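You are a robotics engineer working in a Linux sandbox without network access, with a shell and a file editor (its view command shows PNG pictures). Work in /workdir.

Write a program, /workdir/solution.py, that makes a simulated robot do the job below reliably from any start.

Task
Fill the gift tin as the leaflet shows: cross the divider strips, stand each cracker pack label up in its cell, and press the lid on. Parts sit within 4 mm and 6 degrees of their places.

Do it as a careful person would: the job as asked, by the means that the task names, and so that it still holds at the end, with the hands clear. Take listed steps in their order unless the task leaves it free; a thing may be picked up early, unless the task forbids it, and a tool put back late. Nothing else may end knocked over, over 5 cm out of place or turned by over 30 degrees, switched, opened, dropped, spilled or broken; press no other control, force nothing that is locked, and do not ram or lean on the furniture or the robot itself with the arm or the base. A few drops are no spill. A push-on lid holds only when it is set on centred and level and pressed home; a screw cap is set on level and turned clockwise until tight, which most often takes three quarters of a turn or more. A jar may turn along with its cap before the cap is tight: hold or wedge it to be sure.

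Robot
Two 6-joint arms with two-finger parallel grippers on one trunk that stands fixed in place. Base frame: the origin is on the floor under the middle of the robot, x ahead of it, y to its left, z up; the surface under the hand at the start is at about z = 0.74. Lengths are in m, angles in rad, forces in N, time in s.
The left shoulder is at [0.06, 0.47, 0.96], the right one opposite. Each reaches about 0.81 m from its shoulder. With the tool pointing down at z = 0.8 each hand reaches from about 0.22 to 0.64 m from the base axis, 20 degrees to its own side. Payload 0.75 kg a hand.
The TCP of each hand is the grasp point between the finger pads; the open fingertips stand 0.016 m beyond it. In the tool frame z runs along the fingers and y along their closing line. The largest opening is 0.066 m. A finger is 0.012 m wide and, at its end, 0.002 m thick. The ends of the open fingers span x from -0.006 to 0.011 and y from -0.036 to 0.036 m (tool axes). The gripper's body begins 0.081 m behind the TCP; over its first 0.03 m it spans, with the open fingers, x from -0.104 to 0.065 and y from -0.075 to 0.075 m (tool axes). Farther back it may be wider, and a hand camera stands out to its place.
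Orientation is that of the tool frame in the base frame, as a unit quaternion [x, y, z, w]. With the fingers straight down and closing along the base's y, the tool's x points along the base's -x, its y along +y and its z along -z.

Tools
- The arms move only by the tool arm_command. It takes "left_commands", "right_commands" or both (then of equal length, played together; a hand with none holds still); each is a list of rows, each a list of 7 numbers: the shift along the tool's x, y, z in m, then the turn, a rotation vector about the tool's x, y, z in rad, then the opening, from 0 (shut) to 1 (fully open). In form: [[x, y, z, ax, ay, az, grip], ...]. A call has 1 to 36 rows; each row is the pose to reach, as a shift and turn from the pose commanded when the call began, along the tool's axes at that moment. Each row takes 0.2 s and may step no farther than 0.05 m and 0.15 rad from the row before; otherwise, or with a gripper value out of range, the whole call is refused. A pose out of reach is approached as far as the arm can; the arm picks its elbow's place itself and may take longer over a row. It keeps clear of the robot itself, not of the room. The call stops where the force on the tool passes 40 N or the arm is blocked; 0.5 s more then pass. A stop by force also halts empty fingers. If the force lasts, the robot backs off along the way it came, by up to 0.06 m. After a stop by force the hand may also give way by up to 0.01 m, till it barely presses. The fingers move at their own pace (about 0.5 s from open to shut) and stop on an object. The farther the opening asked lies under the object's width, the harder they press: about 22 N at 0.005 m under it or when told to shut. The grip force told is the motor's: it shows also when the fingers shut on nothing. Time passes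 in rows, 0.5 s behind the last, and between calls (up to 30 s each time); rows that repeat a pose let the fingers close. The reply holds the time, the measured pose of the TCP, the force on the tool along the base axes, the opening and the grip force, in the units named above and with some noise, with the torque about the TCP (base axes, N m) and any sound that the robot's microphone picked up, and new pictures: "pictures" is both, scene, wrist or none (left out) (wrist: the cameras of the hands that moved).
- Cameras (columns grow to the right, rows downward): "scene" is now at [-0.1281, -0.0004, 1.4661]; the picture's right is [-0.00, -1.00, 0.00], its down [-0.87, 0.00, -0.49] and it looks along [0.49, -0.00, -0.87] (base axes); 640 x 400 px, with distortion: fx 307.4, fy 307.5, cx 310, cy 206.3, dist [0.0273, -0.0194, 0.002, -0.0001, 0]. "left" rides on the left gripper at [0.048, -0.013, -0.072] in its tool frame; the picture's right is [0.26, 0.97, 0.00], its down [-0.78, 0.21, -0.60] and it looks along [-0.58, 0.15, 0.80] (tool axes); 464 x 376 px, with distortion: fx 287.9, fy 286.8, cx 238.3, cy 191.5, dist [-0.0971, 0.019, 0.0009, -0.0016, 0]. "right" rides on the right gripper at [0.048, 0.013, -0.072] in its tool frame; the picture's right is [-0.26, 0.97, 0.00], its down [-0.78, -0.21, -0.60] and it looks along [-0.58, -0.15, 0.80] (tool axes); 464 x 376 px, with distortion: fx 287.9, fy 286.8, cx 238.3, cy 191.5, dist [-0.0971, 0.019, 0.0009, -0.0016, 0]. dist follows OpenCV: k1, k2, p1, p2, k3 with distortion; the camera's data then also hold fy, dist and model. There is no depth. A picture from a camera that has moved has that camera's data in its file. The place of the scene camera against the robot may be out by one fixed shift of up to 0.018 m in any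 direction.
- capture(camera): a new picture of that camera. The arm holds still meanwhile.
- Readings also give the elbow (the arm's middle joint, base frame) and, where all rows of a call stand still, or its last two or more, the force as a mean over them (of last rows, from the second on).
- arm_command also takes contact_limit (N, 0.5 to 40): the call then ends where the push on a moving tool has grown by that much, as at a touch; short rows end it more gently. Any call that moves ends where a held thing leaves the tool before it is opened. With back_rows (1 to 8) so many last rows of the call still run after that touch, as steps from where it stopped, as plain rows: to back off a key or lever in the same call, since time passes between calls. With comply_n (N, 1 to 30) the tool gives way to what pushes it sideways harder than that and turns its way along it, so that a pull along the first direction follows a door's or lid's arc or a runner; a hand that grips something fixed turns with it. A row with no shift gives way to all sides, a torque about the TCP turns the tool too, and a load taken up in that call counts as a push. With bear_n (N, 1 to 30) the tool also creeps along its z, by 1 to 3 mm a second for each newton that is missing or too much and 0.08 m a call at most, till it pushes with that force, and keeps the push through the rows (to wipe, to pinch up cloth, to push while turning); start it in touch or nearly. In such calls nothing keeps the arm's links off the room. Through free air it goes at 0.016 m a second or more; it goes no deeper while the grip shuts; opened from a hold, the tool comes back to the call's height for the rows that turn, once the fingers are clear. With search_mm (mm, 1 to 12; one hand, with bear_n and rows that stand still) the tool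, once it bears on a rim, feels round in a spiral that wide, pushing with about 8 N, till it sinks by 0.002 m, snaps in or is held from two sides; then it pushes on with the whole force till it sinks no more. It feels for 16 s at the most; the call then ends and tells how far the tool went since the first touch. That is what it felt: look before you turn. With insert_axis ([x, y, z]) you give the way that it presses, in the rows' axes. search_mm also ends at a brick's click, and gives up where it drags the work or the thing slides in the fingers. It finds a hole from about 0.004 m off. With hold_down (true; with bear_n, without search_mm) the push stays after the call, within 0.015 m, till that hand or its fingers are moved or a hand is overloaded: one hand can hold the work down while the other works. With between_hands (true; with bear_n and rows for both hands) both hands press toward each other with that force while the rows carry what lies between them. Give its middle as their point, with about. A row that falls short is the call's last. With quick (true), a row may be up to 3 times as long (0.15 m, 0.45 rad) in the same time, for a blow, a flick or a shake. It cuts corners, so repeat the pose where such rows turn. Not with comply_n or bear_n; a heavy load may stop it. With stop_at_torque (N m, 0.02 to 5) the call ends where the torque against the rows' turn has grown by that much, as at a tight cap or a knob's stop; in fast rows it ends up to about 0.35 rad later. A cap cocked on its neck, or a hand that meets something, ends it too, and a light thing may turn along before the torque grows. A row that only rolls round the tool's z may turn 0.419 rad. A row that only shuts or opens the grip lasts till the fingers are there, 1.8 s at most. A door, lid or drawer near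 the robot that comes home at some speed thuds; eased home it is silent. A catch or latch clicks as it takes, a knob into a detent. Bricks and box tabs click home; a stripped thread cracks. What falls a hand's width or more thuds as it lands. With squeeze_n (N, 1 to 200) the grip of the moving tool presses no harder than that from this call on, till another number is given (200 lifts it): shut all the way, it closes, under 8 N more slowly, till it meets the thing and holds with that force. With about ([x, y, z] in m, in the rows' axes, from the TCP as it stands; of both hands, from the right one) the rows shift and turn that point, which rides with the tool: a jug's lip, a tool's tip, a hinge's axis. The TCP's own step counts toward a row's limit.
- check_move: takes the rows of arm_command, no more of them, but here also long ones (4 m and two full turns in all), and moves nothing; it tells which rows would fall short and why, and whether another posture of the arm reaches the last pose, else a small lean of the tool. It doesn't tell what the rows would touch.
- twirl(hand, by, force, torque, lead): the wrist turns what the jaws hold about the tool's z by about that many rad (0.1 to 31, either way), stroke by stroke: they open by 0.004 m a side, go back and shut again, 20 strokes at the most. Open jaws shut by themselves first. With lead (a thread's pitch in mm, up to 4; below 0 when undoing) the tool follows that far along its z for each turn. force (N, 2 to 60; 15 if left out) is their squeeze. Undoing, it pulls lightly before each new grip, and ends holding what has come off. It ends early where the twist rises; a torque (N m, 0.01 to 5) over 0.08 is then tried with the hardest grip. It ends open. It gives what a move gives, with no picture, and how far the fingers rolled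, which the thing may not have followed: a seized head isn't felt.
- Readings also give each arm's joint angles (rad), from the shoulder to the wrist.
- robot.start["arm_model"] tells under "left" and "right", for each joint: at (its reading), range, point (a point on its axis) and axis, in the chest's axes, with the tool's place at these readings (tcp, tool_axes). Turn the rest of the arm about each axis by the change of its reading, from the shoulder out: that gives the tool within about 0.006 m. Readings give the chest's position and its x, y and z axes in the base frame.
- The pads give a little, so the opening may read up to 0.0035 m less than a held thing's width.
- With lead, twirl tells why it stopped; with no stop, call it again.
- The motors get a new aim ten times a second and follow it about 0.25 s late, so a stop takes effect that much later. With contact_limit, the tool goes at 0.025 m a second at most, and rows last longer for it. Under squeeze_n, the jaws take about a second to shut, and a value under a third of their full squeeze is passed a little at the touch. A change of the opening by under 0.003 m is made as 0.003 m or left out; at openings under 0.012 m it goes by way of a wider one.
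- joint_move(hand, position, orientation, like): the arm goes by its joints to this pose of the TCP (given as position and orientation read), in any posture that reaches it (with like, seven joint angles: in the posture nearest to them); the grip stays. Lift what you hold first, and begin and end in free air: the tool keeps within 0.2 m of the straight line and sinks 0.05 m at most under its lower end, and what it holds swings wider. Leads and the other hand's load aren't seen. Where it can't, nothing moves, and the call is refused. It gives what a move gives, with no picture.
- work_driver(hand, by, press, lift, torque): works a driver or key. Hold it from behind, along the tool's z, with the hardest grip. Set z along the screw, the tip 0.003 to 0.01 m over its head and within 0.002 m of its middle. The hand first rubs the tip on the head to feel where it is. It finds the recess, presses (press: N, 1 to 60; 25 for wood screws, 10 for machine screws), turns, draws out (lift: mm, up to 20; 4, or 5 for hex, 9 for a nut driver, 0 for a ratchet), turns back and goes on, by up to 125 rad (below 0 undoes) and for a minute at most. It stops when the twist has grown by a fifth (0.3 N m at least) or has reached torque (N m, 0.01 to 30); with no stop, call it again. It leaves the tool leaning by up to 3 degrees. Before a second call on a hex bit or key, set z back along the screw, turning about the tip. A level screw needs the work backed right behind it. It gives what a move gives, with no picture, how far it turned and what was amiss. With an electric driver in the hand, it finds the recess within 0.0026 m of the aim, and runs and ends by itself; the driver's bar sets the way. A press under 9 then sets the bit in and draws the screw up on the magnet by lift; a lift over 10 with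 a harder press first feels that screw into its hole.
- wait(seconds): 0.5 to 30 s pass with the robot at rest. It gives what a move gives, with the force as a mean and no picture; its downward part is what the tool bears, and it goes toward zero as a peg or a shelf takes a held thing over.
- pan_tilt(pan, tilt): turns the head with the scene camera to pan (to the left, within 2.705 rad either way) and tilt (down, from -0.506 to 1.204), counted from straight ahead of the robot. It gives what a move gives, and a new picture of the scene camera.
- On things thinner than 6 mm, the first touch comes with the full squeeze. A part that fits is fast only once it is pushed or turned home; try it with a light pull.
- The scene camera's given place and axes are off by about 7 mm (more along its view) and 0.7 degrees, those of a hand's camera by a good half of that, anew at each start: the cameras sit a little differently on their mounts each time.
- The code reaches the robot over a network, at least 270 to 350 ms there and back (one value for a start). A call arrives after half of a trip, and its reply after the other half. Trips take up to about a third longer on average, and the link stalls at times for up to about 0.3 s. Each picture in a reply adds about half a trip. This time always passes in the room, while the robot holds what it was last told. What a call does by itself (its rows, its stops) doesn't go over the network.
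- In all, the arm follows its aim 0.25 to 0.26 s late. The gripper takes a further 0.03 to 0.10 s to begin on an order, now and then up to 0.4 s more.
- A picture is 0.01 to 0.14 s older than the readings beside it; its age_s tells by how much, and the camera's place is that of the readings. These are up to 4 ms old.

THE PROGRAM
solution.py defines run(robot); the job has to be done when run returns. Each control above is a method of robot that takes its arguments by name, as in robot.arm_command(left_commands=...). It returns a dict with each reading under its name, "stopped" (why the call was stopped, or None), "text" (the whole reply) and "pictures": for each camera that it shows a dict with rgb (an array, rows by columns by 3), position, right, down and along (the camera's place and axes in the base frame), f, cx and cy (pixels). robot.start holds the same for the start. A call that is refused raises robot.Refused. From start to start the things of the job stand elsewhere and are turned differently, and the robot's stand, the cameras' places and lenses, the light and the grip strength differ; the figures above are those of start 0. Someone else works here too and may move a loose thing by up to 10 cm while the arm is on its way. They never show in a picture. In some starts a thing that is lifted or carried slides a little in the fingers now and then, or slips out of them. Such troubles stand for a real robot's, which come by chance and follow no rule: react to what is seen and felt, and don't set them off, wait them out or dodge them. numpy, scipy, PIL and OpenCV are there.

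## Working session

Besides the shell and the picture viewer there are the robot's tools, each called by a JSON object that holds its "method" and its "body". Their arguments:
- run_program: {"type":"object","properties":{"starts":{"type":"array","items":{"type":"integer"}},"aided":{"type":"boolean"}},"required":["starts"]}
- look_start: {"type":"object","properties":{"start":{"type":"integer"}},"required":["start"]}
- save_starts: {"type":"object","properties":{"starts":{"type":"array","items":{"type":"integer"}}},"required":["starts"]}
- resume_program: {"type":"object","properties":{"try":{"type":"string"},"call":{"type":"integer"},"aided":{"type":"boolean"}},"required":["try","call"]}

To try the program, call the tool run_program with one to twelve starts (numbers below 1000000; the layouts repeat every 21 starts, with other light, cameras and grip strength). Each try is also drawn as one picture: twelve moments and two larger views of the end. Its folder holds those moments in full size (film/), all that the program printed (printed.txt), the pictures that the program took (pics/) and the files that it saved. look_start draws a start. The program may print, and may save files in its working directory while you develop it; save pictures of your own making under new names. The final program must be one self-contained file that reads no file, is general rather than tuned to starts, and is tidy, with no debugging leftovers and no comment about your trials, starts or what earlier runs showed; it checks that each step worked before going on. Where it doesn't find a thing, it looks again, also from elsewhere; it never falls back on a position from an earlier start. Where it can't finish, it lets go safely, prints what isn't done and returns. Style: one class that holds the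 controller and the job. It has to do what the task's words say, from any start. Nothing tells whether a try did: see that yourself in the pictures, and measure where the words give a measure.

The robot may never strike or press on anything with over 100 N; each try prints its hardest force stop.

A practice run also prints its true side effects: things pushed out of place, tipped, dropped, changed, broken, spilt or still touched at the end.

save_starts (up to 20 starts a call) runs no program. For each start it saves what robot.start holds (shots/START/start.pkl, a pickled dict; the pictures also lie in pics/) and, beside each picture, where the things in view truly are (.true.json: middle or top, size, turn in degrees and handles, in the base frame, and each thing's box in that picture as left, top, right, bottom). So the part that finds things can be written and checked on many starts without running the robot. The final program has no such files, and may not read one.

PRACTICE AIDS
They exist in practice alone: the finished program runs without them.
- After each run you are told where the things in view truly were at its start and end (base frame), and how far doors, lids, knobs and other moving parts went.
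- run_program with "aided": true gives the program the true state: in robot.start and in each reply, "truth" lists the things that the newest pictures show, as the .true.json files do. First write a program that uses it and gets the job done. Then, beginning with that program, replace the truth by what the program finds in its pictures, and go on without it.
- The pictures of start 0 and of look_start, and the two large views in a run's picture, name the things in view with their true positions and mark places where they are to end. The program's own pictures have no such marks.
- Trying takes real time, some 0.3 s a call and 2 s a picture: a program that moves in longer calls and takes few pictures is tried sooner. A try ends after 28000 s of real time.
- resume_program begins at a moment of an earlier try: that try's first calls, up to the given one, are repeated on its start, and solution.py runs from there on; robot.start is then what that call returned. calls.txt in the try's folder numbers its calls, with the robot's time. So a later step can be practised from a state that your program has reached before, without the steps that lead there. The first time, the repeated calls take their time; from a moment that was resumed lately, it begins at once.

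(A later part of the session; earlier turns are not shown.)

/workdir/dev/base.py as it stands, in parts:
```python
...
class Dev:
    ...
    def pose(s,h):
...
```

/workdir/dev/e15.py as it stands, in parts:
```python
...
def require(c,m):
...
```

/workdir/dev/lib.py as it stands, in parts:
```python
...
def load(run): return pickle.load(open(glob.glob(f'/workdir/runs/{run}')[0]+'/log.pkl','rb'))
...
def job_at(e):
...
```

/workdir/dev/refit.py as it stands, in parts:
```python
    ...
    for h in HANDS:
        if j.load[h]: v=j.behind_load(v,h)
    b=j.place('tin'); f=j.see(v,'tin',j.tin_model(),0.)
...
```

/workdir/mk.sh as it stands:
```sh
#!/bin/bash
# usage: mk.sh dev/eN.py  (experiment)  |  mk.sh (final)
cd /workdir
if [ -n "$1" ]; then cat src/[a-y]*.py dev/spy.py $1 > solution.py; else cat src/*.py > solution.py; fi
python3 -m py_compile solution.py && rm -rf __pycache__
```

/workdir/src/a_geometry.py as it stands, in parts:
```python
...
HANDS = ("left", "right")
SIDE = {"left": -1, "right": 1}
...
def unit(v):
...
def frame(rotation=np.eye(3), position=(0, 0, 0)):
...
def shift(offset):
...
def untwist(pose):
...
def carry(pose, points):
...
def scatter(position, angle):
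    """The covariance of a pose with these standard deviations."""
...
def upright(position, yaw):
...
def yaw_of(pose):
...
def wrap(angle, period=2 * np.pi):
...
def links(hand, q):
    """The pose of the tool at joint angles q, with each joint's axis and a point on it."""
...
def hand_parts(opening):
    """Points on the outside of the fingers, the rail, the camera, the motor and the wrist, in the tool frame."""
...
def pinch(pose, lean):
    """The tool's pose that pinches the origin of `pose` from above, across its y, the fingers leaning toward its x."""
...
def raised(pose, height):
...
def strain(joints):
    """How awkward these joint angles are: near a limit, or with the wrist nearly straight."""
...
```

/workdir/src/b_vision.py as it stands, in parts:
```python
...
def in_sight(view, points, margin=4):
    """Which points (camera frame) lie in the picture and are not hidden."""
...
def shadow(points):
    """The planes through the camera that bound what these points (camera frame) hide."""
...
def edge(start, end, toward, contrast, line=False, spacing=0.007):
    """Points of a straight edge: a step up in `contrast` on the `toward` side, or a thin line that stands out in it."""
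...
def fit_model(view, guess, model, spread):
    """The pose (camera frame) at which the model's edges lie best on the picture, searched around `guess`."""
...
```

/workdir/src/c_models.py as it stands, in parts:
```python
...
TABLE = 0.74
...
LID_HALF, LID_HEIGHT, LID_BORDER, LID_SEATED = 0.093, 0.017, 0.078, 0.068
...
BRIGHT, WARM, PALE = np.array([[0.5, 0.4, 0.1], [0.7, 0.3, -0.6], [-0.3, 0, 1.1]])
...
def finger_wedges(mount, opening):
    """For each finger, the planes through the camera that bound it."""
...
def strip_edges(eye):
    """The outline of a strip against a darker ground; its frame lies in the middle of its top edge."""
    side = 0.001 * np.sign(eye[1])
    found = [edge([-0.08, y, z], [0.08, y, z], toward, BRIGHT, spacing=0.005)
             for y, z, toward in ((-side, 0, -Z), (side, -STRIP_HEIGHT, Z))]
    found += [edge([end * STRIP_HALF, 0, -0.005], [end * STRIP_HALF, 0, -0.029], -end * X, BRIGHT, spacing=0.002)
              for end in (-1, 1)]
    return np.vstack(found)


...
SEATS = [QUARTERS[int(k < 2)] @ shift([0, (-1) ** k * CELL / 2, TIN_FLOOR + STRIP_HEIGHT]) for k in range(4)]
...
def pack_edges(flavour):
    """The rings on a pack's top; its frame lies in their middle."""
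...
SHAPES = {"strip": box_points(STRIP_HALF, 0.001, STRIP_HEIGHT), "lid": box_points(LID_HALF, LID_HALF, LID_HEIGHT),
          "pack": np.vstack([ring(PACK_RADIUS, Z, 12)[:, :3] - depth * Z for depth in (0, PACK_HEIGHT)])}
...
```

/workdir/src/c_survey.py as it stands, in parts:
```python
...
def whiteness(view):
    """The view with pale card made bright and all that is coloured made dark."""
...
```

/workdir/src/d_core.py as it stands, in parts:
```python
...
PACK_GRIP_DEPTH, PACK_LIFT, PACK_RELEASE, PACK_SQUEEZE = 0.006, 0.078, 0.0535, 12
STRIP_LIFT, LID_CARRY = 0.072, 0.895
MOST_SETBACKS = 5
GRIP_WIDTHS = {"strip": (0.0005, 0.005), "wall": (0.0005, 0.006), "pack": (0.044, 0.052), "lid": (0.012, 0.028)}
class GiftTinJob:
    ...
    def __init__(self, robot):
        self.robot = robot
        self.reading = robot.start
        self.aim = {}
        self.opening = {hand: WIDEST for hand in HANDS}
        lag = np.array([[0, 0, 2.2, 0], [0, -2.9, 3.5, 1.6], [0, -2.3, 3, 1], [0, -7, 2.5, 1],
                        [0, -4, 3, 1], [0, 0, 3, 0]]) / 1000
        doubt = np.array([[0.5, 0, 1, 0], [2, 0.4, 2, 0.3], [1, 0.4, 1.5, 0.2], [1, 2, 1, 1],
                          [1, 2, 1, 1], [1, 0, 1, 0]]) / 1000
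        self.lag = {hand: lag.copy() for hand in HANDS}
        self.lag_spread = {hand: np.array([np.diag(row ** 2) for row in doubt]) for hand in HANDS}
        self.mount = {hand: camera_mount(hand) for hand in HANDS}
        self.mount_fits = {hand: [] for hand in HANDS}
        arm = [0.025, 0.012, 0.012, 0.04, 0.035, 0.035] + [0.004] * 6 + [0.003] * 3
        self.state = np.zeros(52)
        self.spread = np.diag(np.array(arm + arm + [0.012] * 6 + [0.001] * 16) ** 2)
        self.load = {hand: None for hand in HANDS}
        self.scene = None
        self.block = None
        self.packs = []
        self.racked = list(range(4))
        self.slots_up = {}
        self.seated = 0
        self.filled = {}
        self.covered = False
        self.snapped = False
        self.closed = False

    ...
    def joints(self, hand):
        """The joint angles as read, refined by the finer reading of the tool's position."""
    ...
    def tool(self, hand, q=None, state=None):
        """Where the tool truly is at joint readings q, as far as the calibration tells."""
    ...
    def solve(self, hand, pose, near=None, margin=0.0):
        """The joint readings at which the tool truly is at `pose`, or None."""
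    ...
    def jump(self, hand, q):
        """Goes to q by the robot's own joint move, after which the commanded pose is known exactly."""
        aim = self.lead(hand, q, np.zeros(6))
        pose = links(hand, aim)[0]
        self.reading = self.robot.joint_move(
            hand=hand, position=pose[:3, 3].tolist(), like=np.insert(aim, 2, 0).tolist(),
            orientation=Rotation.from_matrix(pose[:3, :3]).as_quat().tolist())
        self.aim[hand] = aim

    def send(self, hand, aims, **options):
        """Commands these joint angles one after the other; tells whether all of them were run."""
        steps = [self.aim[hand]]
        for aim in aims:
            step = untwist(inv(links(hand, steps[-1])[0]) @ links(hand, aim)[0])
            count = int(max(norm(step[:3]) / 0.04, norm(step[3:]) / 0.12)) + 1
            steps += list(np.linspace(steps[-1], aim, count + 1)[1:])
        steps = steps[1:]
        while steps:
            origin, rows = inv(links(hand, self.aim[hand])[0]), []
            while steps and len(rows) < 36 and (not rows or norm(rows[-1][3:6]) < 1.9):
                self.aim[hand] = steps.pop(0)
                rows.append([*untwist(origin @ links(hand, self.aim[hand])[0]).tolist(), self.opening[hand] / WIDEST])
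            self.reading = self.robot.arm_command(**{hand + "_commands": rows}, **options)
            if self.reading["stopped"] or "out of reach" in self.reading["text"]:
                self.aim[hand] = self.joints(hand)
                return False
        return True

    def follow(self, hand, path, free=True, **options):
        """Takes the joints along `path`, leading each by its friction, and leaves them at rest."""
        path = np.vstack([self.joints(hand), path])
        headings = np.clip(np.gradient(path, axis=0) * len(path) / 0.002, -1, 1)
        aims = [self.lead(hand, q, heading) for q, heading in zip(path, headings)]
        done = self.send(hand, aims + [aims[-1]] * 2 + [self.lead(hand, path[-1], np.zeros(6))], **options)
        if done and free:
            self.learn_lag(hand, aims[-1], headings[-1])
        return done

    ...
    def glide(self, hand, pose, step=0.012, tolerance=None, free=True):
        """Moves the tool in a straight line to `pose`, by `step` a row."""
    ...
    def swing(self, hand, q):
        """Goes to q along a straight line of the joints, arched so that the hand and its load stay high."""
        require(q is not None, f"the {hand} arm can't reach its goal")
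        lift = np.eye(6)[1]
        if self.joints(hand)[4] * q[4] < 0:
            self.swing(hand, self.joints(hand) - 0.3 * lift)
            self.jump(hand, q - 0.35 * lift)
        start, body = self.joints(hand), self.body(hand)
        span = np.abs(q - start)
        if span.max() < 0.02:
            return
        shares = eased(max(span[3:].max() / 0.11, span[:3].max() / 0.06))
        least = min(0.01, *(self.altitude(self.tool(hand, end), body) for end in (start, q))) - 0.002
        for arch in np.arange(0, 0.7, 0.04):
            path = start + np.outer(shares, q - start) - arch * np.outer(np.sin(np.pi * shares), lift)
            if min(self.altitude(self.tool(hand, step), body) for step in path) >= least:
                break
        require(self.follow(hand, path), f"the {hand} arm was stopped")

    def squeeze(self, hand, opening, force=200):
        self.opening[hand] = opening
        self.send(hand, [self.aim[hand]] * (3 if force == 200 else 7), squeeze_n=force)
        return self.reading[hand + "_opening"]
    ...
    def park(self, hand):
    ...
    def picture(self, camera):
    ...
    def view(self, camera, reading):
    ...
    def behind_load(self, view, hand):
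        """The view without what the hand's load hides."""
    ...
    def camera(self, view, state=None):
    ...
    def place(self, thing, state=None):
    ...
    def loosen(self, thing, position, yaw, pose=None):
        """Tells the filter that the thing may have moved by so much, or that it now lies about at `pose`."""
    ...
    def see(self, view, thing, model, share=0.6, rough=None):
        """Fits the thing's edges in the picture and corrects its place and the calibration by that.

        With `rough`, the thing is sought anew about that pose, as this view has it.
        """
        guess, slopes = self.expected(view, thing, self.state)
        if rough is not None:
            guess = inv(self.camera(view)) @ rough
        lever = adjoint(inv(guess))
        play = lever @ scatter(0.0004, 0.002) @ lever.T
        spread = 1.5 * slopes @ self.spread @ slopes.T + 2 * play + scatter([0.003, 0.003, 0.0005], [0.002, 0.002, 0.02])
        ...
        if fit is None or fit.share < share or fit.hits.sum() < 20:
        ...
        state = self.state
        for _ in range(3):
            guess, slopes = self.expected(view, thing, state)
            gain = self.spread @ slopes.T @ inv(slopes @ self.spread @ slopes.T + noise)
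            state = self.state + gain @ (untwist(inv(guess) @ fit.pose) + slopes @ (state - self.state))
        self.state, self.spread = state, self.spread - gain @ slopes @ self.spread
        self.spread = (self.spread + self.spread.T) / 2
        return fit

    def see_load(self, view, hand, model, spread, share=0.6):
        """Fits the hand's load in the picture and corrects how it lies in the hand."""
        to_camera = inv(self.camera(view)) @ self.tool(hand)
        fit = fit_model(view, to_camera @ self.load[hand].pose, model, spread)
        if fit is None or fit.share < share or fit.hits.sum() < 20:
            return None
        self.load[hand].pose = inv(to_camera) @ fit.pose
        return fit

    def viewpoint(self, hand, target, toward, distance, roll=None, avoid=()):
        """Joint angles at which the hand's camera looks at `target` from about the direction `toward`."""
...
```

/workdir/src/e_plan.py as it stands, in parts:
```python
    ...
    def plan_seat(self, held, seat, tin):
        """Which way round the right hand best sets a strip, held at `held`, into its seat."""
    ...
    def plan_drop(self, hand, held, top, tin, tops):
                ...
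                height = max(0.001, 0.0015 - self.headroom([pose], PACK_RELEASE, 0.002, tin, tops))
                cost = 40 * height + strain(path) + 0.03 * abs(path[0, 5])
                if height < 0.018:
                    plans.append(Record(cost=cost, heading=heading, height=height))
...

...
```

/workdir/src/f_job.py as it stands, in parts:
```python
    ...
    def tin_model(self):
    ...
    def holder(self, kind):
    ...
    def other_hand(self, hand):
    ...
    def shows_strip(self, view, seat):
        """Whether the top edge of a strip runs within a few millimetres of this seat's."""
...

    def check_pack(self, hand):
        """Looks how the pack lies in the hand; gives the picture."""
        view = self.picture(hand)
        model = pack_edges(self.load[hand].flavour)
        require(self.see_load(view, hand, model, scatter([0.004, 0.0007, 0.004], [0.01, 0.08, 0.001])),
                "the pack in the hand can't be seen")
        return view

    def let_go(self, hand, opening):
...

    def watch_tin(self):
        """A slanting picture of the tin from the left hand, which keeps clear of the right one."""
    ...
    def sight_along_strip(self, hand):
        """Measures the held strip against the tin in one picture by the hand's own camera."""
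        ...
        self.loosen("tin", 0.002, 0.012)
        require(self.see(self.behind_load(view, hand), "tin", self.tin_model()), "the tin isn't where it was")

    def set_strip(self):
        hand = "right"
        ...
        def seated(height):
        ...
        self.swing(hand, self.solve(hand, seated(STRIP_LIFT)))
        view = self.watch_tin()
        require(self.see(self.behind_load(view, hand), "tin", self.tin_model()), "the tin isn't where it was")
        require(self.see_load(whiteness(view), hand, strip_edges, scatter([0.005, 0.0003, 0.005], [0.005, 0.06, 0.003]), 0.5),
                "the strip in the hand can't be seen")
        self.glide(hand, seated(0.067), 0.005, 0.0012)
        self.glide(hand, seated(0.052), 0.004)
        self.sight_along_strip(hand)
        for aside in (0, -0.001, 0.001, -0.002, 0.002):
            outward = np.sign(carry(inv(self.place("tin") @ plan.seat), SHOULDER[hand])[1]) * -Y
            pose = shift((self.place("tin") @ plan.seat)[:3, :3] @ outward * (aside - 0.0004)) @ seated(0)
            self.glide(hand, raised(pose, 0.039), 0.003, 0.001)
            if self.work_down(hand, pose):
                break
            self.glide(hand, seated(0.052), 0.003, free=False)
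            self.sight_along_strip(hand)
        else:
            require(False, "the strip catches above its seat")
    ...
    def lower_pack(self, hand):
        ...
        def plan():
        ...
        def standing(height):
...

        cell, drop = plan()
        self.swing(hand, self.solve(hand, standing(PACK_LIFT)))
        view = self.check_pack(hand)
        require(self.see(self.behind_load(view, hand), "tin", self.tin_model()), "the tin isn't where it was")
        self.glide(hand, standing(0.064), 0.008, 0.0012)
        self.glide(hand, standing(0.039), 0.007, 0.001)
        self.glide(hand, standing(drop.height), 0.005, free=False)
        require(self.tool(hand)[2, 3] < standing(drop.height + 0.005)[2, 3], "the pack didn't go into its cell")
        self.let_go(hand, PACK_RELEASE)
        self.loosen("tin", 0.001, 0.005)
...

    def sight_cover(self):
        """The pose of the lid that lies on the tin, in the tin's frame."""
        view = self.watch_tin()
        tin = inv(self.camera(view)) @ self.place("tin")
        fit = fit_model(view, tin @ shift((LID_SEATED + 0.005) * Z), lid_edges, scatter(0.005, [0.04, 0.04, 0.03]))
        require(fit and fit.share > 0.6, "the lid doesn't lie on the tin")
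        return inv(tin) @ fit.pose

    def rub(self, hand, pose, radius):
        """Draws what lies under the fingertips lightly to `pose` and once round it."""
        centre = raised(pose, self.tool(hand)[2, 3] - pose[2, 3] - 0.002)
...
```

View /workdir/tmp/a.png

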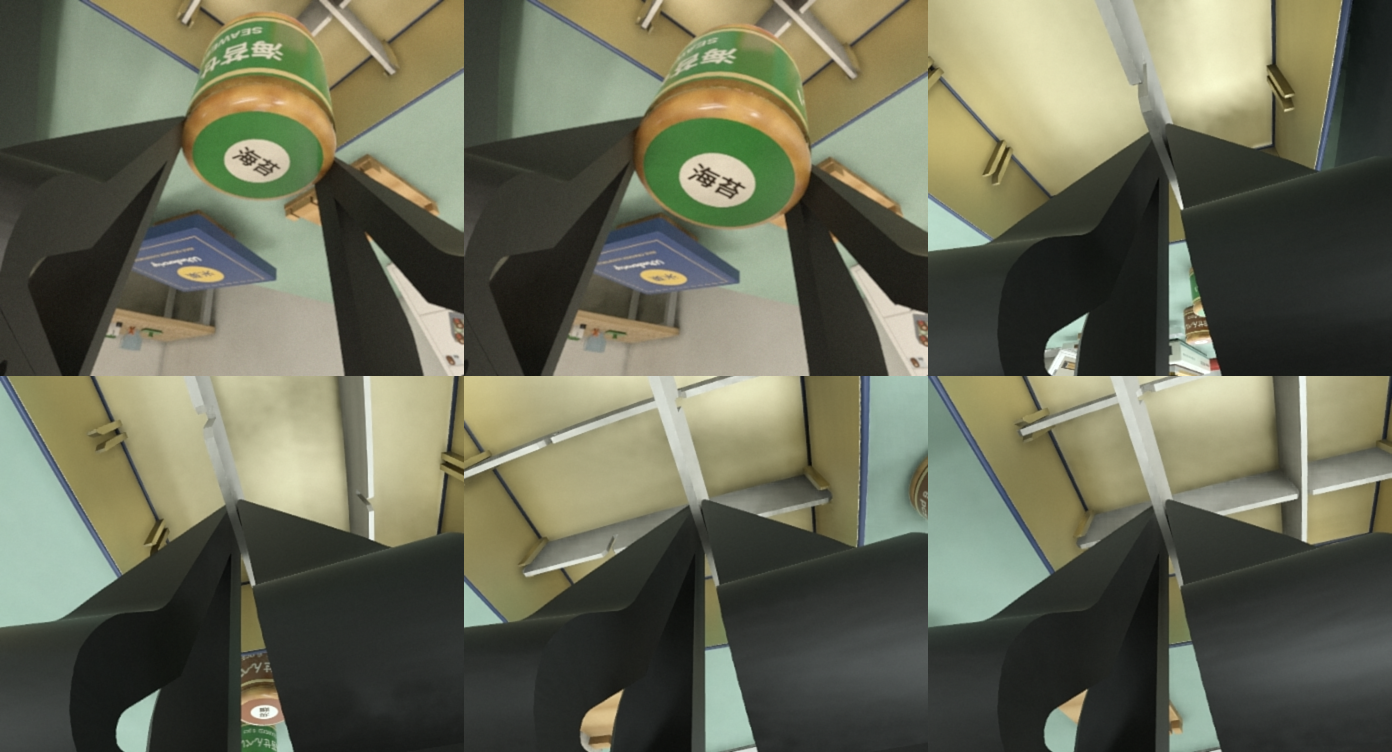

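```bash
cd /workdir && cat > dev/pk.py <<'E'
# pk.py RUN: true vs believed error of the held pack against the tin, at each in-hand picture
exec(open('/workdir/dev/lib.py').read())
for run in sys.argv[1:]:
  L=load(run)
  for i,e in enumerate(L[:-1]):
    if 'check_pack' not in e['tag'] : continue
    j=job_at(L[i+1]); j.reading=e['o']; h=j.holder('pack')
    if not h: continue
    T=j.place('tin'); P=j.tool(h)@j.load[h].pose; b=carry(inv(T),carry(P,[0,0,-.027]))
    tr=e['o']['truth']; G=[t for t in tr if 'gift' in t['name']]; S=[t for t in tr if 'pack' in t['name'] and t['centre'][2]>.8]
    if not G or not S: print(i,'no truth'); continue
    G=upright(G[0]['centre'][:2]+[TABLE],yaw_of(T)+wrap(np.radians(G[0]['yaw'])-yaw_of(T),np.pi/2))
    print(run,i,h,'bel',b*1e3,'true-bel',(carry(inv(G),S[0]['centre'])-b)*1e3,'tin err',untwist(inv(T)@G)[[0,1,5]]*1e3,'lean %.2f'%np.arctan2(j.load[h].pose[0,2],-j.load[h].pose[2,2]))
E
python3 dev/pk.py 029_start0 029_start2 029_start3; python3 - <<'E'
exec(open('/workdir/dev/lib.py').read())
L=load('029_start0')
for i in (324,327,340,354,356,359,362):
    print(i,[(t['name'][:6],t['centre'],t['yaw']) for t in L[i]['o']['truth'] if 'gift' in t['name'] or 'divider' in t['name']], job_at(L[i+1]).state[36:40]*[1000,1000,1000,57.3])
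E
```

```text
029_start0 294 left bel [  0.56   1.15 108.68] true-bel [ 0.35 -0.07  0.32] tin err [ -2.92  -3.48 -21.98] lean 0.44
029_start0 340 left bel [  3.5  -55.93 111.01] true-bel [ 0.3   1.06 -0.01] tin err [ -2.86  -3.32 -21.62] lean -0.34
029_start0 362 left bel [  4.83 -54.58 107.61] true-bel [-2.46  4.59 12.39] tin err [ -1.62  -3.66 -23.49] lean -0.34
029_start2 243 left bel [ -0.07   0.12 111.86] true-bel [ 0.07 -0.12  0.14] tin err [-1.06  1.9  -2.3 ] lean -0.00
029_start2 261 left bel [  0.21 -57.1  109.29] true-bel [-0.2  -0.91 -0.29] tin err [-0.92  2.91 -3.52] lean -0.22
029_start2 279 left bel [ -2.4   59.06 108.02] true-bel [-0.63 -0.1  -0.02] tin err [-1.23  2.01 -2.91] lean -0.11
029_start2 296 left bel [ 60.58   0.47 109.47] true-bel [-0.57 -0.42  0.53] tin err [-1.37  2.45 -6.82] lean 0.01
029_start2 312 right bel [-58.54   0.34 108.25] true-bel [-1.46 -1.39 -0.25] tin err [-1.31  2.3  -5.46] lean 0.00
029_start2 330 left bel [-59.39  60.07 110.  ] true-bel [-0.63 -2.11  1.  ] tin err [-1.3   2.31 -5.5 ] lean 0.55
029_start2 341 left bel [-59.75  58.42 107.13] true-bel [-0.25 -1.46  0.87] tin err [-0.95  1.44 -2.98] lean 0.55
029_start2 352 left bel [-59.02  59.6  109.15] true-bel [-0.02 -0.62  0.85] tin err [-0.67  1.36 -3.16] lean 0.55
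029_start2 363 left bel [-59.45  59.21 108.51] true-bel [-0.59 -0.25  0.49] tin err [-0.69  1.25 -2.79] lean 0.55
029_start3 206 left bel [ -1.39   0.14 110.37] true-bel [-0.61  0.86 -0.37] tin err [-3.55  3.75  4.37] lean -0.00
029_start3 224 left bel [ -1.15  58.74 107.41] true-bel [-0.85 -0.74  0.59] tin err [-4.01  3.63  5.71] lean 0.54
029_start3 240 left bel [ -0.37 -57.29 110.17] true-bel [-0.63 -0.71 -0.17] tin err [-3.74  4.42  3.88] lean -0.11
029_start3 255 left bel [ 58.99   0.48 111.31] true-bel [-0.99 -0.48 -0.31] tin err [-3.99  4.27  4.58] lean -0.00
029_start3 273 left bel [-58.77  -0.13 108.81] true-bel [-1.23 -0.87  0.19] tin err [-4.07  3.81  5.96] lean -0.00
029_start3 291 left bel [-57.87  59.57 108.62] true-bel [-0.13 -1.57  0.38] tin err [-4.05  3.84  5.78] lean 0.53
029_start3 302 left bel [-58.38  58.47 110.77] true-bel [-0.62 -1.47  0.23] tin err [-3.33  3.7   5.06] lean 0.53
029_start3 313 left bel [-59.85  59.47 110.96] true-bel [-0.15 -1.47  1.04] tin err [-3.54  3.82  6.68] lean 0.53
029_start3 324 left bel [-60.35  59.48 107.44] true-bel [-0.65 -1.48  0.56] tin err [-3.68  4.19  6.29] lean 0.53
029_start3 335 left bel [-58.47  59.38 109.31] true-bel [-0.53 -1.38  0.69] tin err [-3.55  4.2   6.34] lean 0.53
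324 [('gift t', [0.286, 0.007, 0.772], -95.0), ('divide', [0.257, 0.01, 0.761], -95.0), ('divide', [0.315, 0.005, 0.761], 85.0), ('divide', [0.289, 0.036, 0.761], -5.0), ('divide', [0.284, -0.022, 0.761], -5.0)] [289.17  10.41 740.    -3.76]
327 [('gift t', [0.286, 0.007, 0.772], -95.0), ('divide', [0.257, 0.01, 0.761], -95.0), ('divide', [0.315, 0.005, 0.761], 85.0), ('divide', [0.289, 0.036, 0.761], -5.0), ('divide', [0.284, -0.022, 0.761], -5.0)] [289.15  10.41 740.    -3.75]
340 [('gift t', [0.286, 0.007, 0.772], -95.0), ('divide', [0.257, 0.01, 0.761], -95.0), ('divide', [0.315, 0.005, 0.761], 85.0), ('divide', [0.289, 0.036, 0.761], -5.0), ('divide', [0.284, -0.022, 0.761], -5.0)] [289.07  10.12 740.07  -3.76]
354 [('gift t', [0.287, 0.007, 0.772], -95.0), ('divide', [0.257, 0.01, 0.761], -95.0), ('divide', [0.315, 0.004, 0.761], 85.0), ('divide', [0.289, 0.036, 0.761], -5.0), ('divide', [0.284, -0.022, 0.761], -5.0)] [289.87   9.92 740.01  -3.58]
356 [('gift t', [0.287, 0.007, 0.772], -95.0), ('divide', [0.257, 0.01, 0.761], -95.0), ('divide', [0.315, 0.004, 0.761], 85.0), ('divide', [0.289, 0.036, 0.761], -5.0), ('divide', [0.284, -0.022, 0.761], -5.0)] [288.42  10.56 740.03  -3.68]
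359 [('gift t', [0.287, 0.007, 0.772], -95.0), ('divide', [0.257, 0.01, 0.761], -95.0), ('divide', [0.315, 0.004, 0.761], 85.0), ('divide', [0.289, 0.036, 0.761], -5.0), ('divide', [0.284, -0.022, 0.761], -5.0)] [288.85  10.55 740.01  -3.65]
362 [('gift t', [0.287, 0.007, 0.772], -95.0), ('divide', [0.257, 0.01, 0.761], -95.0), ('divide', [0.315, 0.004, 0.761], 85.0), ('divide', [0.289, 0.036, 0.761], -5.0), ('divide', [0.284, -0.022, 0.761], -5.0)] [288.85  10.55 740.01  -3.65]
```

```bash
cd /workdir && python3 - <<'E'
exec(open('/workdir/dev/lib.py').read())
import time
L=load('029_start0'); j=job_at(L[80]); j.reading=dict(L[80]['o']); ld=j.load['right']; ld.pose=inv(pinch(upright([0,0,-.007],0),0))
v=j.view('left',L[80]['o'])
for yaw in (-.28,0,.2,.42):
  for seat in range(4):
    tin=upright([.3,.01,TABLE],yaw); j.loosen('tin',.001,.001,tin)
    pl=j.plan_seat(ld.pose,seat,tin)
    if not pl: print(yaw,seat,'no'); continue
    pose=raised(tin@pl.seat@inv(ld.pose),STRIP_LIFT); q=j.solve('right',pose)
    j.reading['right_joint angles']=np.insert(q,2,0); j.reading['right_position']=links('right',q)[0][:3,3]
    S=pose@ld.pose; s=f'{yaw} {seat}'
    for sg in (1,-1):
        n=sg*(tin@SEATS[seat])[:3,1]; tg=carry(S,[0,0,-.03])
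        ql=j.viewpoint('left',tg,Z+1.0*n,0.25,None,j.other_hand('left'))
        if ql is None: s+=' none'; continue
        C=j.tool('left',ql)@j.mount['left']; d=C[:3,3]-tg
        v.q=ql; v.hidden=finger_wedges(j.mount['left'],.066)+[shadow(carry(inv(C)@pose,p)) for p in hand_parts(0) if carry(inv(C)@pose,p)[:,2].min()>.03]
        E=strip_edges(carry(inv(S),C[:3,3])); vis=in_sight(v,carry(inv(C)@S,E[:,:3]))
        s+=f' | n={n[:2].round(1)} face {unit(d)@n:.2f} d{norm(d):.2f} at{C[:3,3].round(2)} vis {vis[:64].sum()} ends {vis[64:76].sum()},{vis[76:].sum()}'
    print(s)
E
```

```text
-0.28 0 | n=[-1.   0.3] face 0.78 d0.31 at[0.05 0.11 1.01] vis 58 ends 12,12 | n=[ 1.  -0.3] face 0.61 d0.31 at[0.5  0.11 1.01] vis 55 ends 12,12
-0.28 1 | n=[-1.   0.3] face 0.78 d0.31 at[0.1  0.1  1.01] vis 58 ends 12,12 | n=[ 1.  -0.3] face 0.61 d0.31 at[0.55 0.1  1.01] vis 55 ends 12,12
-0.28 2 | n=[0.3 1. ] face 0.64 d0.31 at[0.39 0.22 1.06] vis 43 ends 12,12 | n=[-0.3 -1. ] face 0.69 d0.31 at[ 0.14 -0.13  1.01] vis 56 ends 12,12
-0.28 3 | n=[0.3 1. ] face 0.64 d0.31 at[0.37 0.17 1.06] vis 43 ends 12,12 | n=[-0.3 -1. ] face 0.40 d0.31 at[ 0.11 -0.1   1.06] vis 45 ends 12,0
0 0 | n=[-1.  0.] face 0.78 d0.31 at[0.03 0.01 1.01] vis 57 ends 12,12 | n=[ 1. -0.] face 0.60 d0.31 at[0.46 0.09 1.06] vis 45 ends 6,12
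0 1 | n=[-1.  0.] face 0.78 d0.31 at[0.08 0.01 1.01] vis 57 ends 12,12 | n=[ 1. -0.] face 0.72 d0.31 at[0.56 0.1  1.01] vis 56 ends 12,12
0 2 | n=[0. 1.] face 0.64 d0.31 at[0.3  0.24 1.06] vis 43 ends 12,12 | n=[-0. -1.] face 0.55 d0.31 at[ 0.13 -0.13  1.01] vis 52 ends 12,12
0 3 | n=[0. 1.] face 0.64 d0.31 at[0.3  0.18 1.06] vis 43 ends 12,12 | n=[-0. -1.] face 0.25 d0.31 at[ 0.11 -0.1   1.06] vis 32 ends 12,0
0.2 0 | n=[-1.  -0.2] face 0.63 d0.31 at[0.07 0.   1.06] vis 43 ends 12,12 | n=[1.  0.2] face 0.77 d0.31 at[0.5  0.1  1.01] vis 57 ends 12,12
0.2 1 | n=[-1.  -0.2] face 0.77 d0.31 at[0.08 0.02 1.01] vis 57 ends 12,12 | n=[1.  0.2] face 0.77 d0.31 at[0.55 0.11 1.01] vis 57 ends 12,12
0.2 2 | n=[-0.2  1. ] face 0.77 d0.31 at[0.2  0.26 1.01] vis 57 ends 12,12 | n=[ 0.2 -1. ] face 0.43 d0.31 at[ 0.12 -0.13  1.01] vis 46 ends 12,12
0.2 3 | n=[-0.2  1. ] face 0.77 d0.31 at[0.21 0.21 1.01] vis 57 ends 12,12 | n=[ 0.2 -1. ] face 0.12 d0.31 at[ 0.12 -0.1   1.06] vis 30 ends 12,0
0.42 0 | n=[-0.9 -0.4] face 0.64 d0.31 at[ 0.09 -0.08  1.06] vis 43 ends 12,12 | n=[0.9 0.4] face 0.78 d0.31 at[0.5  0.09 1.01] vis 57 ends 12,12
0.42 1 | n=[-0.9 -0.4] face 0.64 d0.31 at[ 0.14 -0.06  1.06] vis 43 ends 12,12 | n=[0.9 0.4] face 0.78 d0.31 at[0.55 0.12 1.01] vis 57 ends 12,12
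0.42 2 | n=[-0.4  0.9] face 0.78 d0.31 at[0.19 0.26 1.01] vis 58 ends 12,12 | n=[ 0.4 -0.9] face 0.28 d0.31 at[ 0.11 -0.14  1.01] vis 44 ends 12,3
0.42 3 | n=[-0.4  0.9] face 0.78 d0.31 at[0.22 0.21 1.01] vis 58 ends 12,12 | n=[ 0.4 -0.9] face -0.02 d0.31 at[ 0.13 -0.09  1.06] vis 30 ends 12,0
```

```bash
cd /workdir && cat > tmp/ed.py <<'E'
def sub(f,a,b,n=1):
    p=f'/workdir/src/{f}.py'; s=open(p).read(); assert s.count(a)>=1,(f,a); assert n==0 or s.count(a)==n,(f,a,s.count(a)); open(p,'w').write(s.replace(a,b))
def method(f,name,new):
    import re
    p=f'/workdir/src/{f}.py'; s=open(p).read(); m=re.search(r'^( *)def '+name+r'\(.*?(?=^\1(?:def |# )|^\S|\Z)' if True else '',s,re.S|re.M)
    i=s.index('def '+name+'('); i=s.rfind('\n',0,i)+1; ind=len(s[i:])-len(s[i:].lstrip(' ')); lines=s[i:].split('\n'); k=1
    while k<len(lines) and (not lines[k].strip() or len(lines[k])-len(lines[k].lstrip(' '))>ind): k+=1
    while not lines[k-1].strip(): k-=1
    rest='\n'.join(lines[k:])
    open(p,'w').write(s[:i]+(new.strip('\n')+'\n'+rest if new.strip() else rest.lstrip('\n')))
E
python3 - <<'E'
exec(open('/workdir/tmp/ed.py').read())
sub('d_core','''        self.aim = {}
''','''        self.aim = {}
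        self.adrift = {}
''')
sub('d_core','''        self.aim[hand] = aim

''','''        self.aim[hand], self.adrift[hand] = aim, 0

''')
sub('d_core','''            if self.reading["stopped"] or "out of reach" in self.reading["text"]:
                self.aim[hand] = self.joints(hand)
''','''            self.adrift[hand] += 1
            if self.reading["stopped"] or "out of reach" in self.reading["text"]:
                self.aim[hand], self.adrift[hand] = self.joints(hand), np.inf
''')
sub('d_core','''                break
        require(self.follow(hand, path), f"the {hand} arm was stopped")
''','''                break
        require(self.follow(hand, path), f"the {hand} arm was stopped")
        if self.adrift[hand] > 12:
            self.jump(hand, q)
''')
sub('d_core','if done and free:','if done and free and self.adrift[hand] < np.inf:')
sub('d_core','MOST_SETBACKS = 5','MOST_SETBACKS = 8')
sub('c_models','''    side = 0.001 * np.sign(eye[1])
    found = [edge([-0.08, y, z], [0.08, y, z], toward, BRIGHT, spacing=0.005)''','''    side = 0.001 * np.sign(eye[1])
    found = [edge([-0.08, y, z], [0.08, y, z], toward, BRIGHT, spacing=min(0.005, 0.02 * norm(eye)))''')
sub('e_plan','''                cost = 40 * height + strain(path) + 0.03 * abs(path[0, 5])
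''','''                outward = norm(carry(inv(tin) @ pose, self.mount[hand][:3, 3])[:2]) - norm(carry(inv(tin), top)[:2])
                cost = 40 * height + strain(path) + 0.03 * abs(path[0, 5]) + 2 * outward + 0.1
''')
method('f_job','watch_tin','''
    def watch_tin(self, hand="left", sides=((-0.4, 0.7), (0.6, 0.6), (-0.8, 0.1))):
        """Slanting pictures of the tin from these sides (as for the left hand), clear of the other arm."""
        middle = carry(self.place("tin"), 0.07 * Z)
        for x, y in sides:
            q = self.viewpoint(hand, middle, [x, -SIDE[hand] * y, 1], 0.27, None, self.other_hand(hand))
            if q is not None:
                self.swing(hand, q)
                yield self.picture(hand)

    def see_tin(self, view):
        return self.see(self.behind_loads(view), "tin", self.tin_model())

    def sight_across_strip(self, hand):
        """Measures how the strip lies in the hand, in a picture of its face that also shows the tin."""
        strip = self.tool(hand) @ self.load[hand].pose
        along, face = strip[:2, 0], strip[:2, 1] * np.sign(strip[:2, 1].sum())
        for view in self.watch_tin("left", (face, face + 0.6 * along, face - 0.6 * along)):
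            require(self.see_tin(view), "the tin isn't where it was")
            for slide in (1, 3):
                spread = scatter([0.004 * slide, 0.0003, 0.004 * slide], [0.005, 0.06 * slide, 0.003])
                if self.see_load(whiteness(view), hand, strip_edges, spread):
                    return
        require(False, "the strip in the hand can't be seen")
''')
sub('f_job','''require(self.see(self.behind_load(view, hand), "tin", self.tin_model()), "the tin isn't where it was")

    def set_strip''','''require(self.see_tin(view) or self.see_tin(self.picture("left")), "the tin isn't where it was")

    def set_strip''')
sub('f_job','''        view = self.watch_tin()
        require(self.see(self.behind_load(view, hand), "tin", self.tin_model()), "the tin isn't where it was")
        require(self.see_load(whiteness(view), hand, strip_edges, scatter([0.005, 0.0003, 0.005], [0.005, 0.06, 0.003]), 0.5),
                "the strip in the hand can't be seen")
''','''        self.sight_across_strip(hand)
''')
sub('f_job','''            self.glide(hand, seated(0.052), 0.003, free=False)
            self.sight_along_strip(hand)
''','''            self.glide(hand, seated(STRIP_LIFT), 0.004, free=False)
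            self.loosen("tin", 0.003, 0.03)
            self.sight_across_strip(hand)
''')
sub('f_job','''        self.glide(hand, seated(0.067), 0.005, 0.0012)
        self.glide(hand, seated(0.052), 0.004)
        self.sight_along_strip(hand)
        for aside in (0, -0.001, 0.001, -0.002, 0.002):
''','''        for aside in (0, -0.001, 0.001, -0.002, 0.002):
            self.glide(hand, seated(0.067), 0.005, 0.0012)
            self.glide(hand, seated(0.052), 0.004)
            self.sight_along_strip(hand)
''')
sub('f_job','''        view = self.watch_tin()
        require(self.see(view, "tin", self.tin_model()), "the tin isn't where it was")
        self.park("left")
        require(self.shows_strip(view, self.seated - 1), "the strip isn't in its seat")
''','''        require(any(self.see_tin(view) and self.shows_strip(view, self.seated - 1) for view in self.watch_tin()),
                "the strip isn't in its seat")
        self.park("left")
''')
sub('f_job','''        view = self.watch_tin()
        require(self.see(view, "tin", self.tin_model()), "the tin isn't where it was")
        self.glide(hand, hooked''','''        require(any(map(self.see_tin, self.watch_tin())), "the tin isn't where it was")
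        self.glide(hand, hooked''')
method('f_job','sight_cover','''
    def sight_cover(self):
        """The pose of the lid that lies on the tin, in the tin's frame."""
        for view in self.watch_tin():
            tin = inv(self.camera(view)) @ self.place("tin")
            fit = fit_model(view, tin @ shift((LID_SEATED + 0.005) * Z), lid_edges, scatter(0.005, [0.04, 0.04, 0.03]))
            if fit and fit.share > 0.6:
                return inv(tin) @ fit.pose
        require(False, "the lid doesn't lie on the tin")
''')
method('d_core','behind_load','''
    def behind_loads(self, view):
        """The view without what the hands' loads hide."""
        loads = [carry(inv(self.camera(view)) @ self.tool(hand) @ load.pose, SHAPES[load.kind])
                 for hand, load in self.load.items() if load]
        shadows = [shadow(points) for points in loads if points[:, 2].min() > 0.01]
        return Record(**{**vars(view), "hidden": view.hidden + shadows})
''')
method('f_job','check_pack','''
    def check_pack(self, hand):
        """Looks how the pack lies in the hand; gives the picture."""
        view, model = self.picture(hand), pack_edges(self.load[hand].flavour)
        spreads = (scatter([0.004 * slide, 0.0007, 0.004 * slide], [0.01, 0.08 * slide, 0.001]) for slide in (1, 2.5))
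        require(any(self.see_load(view, hand, model, spread) for spread in spreads), "the pack in the hand can't be seen")
        return view
''')
sub('f_job','''        cell, drop = plan()
        self.swing(hand, self.solve(hand, standing(PACK_LIFT)))
        view = self.check_pack(hand)
        require(self.see(self.behind_load(view, hand), "tin", self.tin_model()), "the tin isn't where it was")
        self.glide(hand, standing(0.064), 0.008, 0.0012)
        self.glide(hand, standing(0.039), 0.007, 0.001)
        self.glide(hand, standing(drop.height), 0.005, free=False)
        require(self.tool(hand)[2, 3] < standing(drop.height + 0.005)[2, 3], "the pack didn't go into its cell")
''','''        for _ in range(3):
            (cell, drop), held = plan(), load.pose
            self.swing(hand, self.solve(hand, standing(PACK_LIFT)))
            view = self.check_pack(hand)
            if norm(carry(load.pose, SHAPES["pack"]) - carry(held, SHAPES["pack"]), axis=1).max() < 0.004:
                break
        if not self.see_tin(view):
            other = HANDS[hand == "left"]
            require(any(map(self.see_tin, self.watch_tin(other))), "the tin isn't where it was")
            self.park(other)
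        self.glide(hand, standing(0.065), 0.008, 0.0012)
        self.glide(hand, standing(0.04), 0.007, 0.001)
        for height in (0.028, drop.height):
            self.glide(hand, standing(height), 0.005, free=False)
            require(self.tool(hand)[2, 3] < standing(height + 0.004)[2, 3], "the pack catches above its cell")
''')
E
sed -i 's/v=j.behind_load(v,h)/v=j.behind_loads(v)/' dev/refit.py; grep -n "behind_load(" src/*.py; ./mk.sh dev/e15.py
```

```text
(no output)
```

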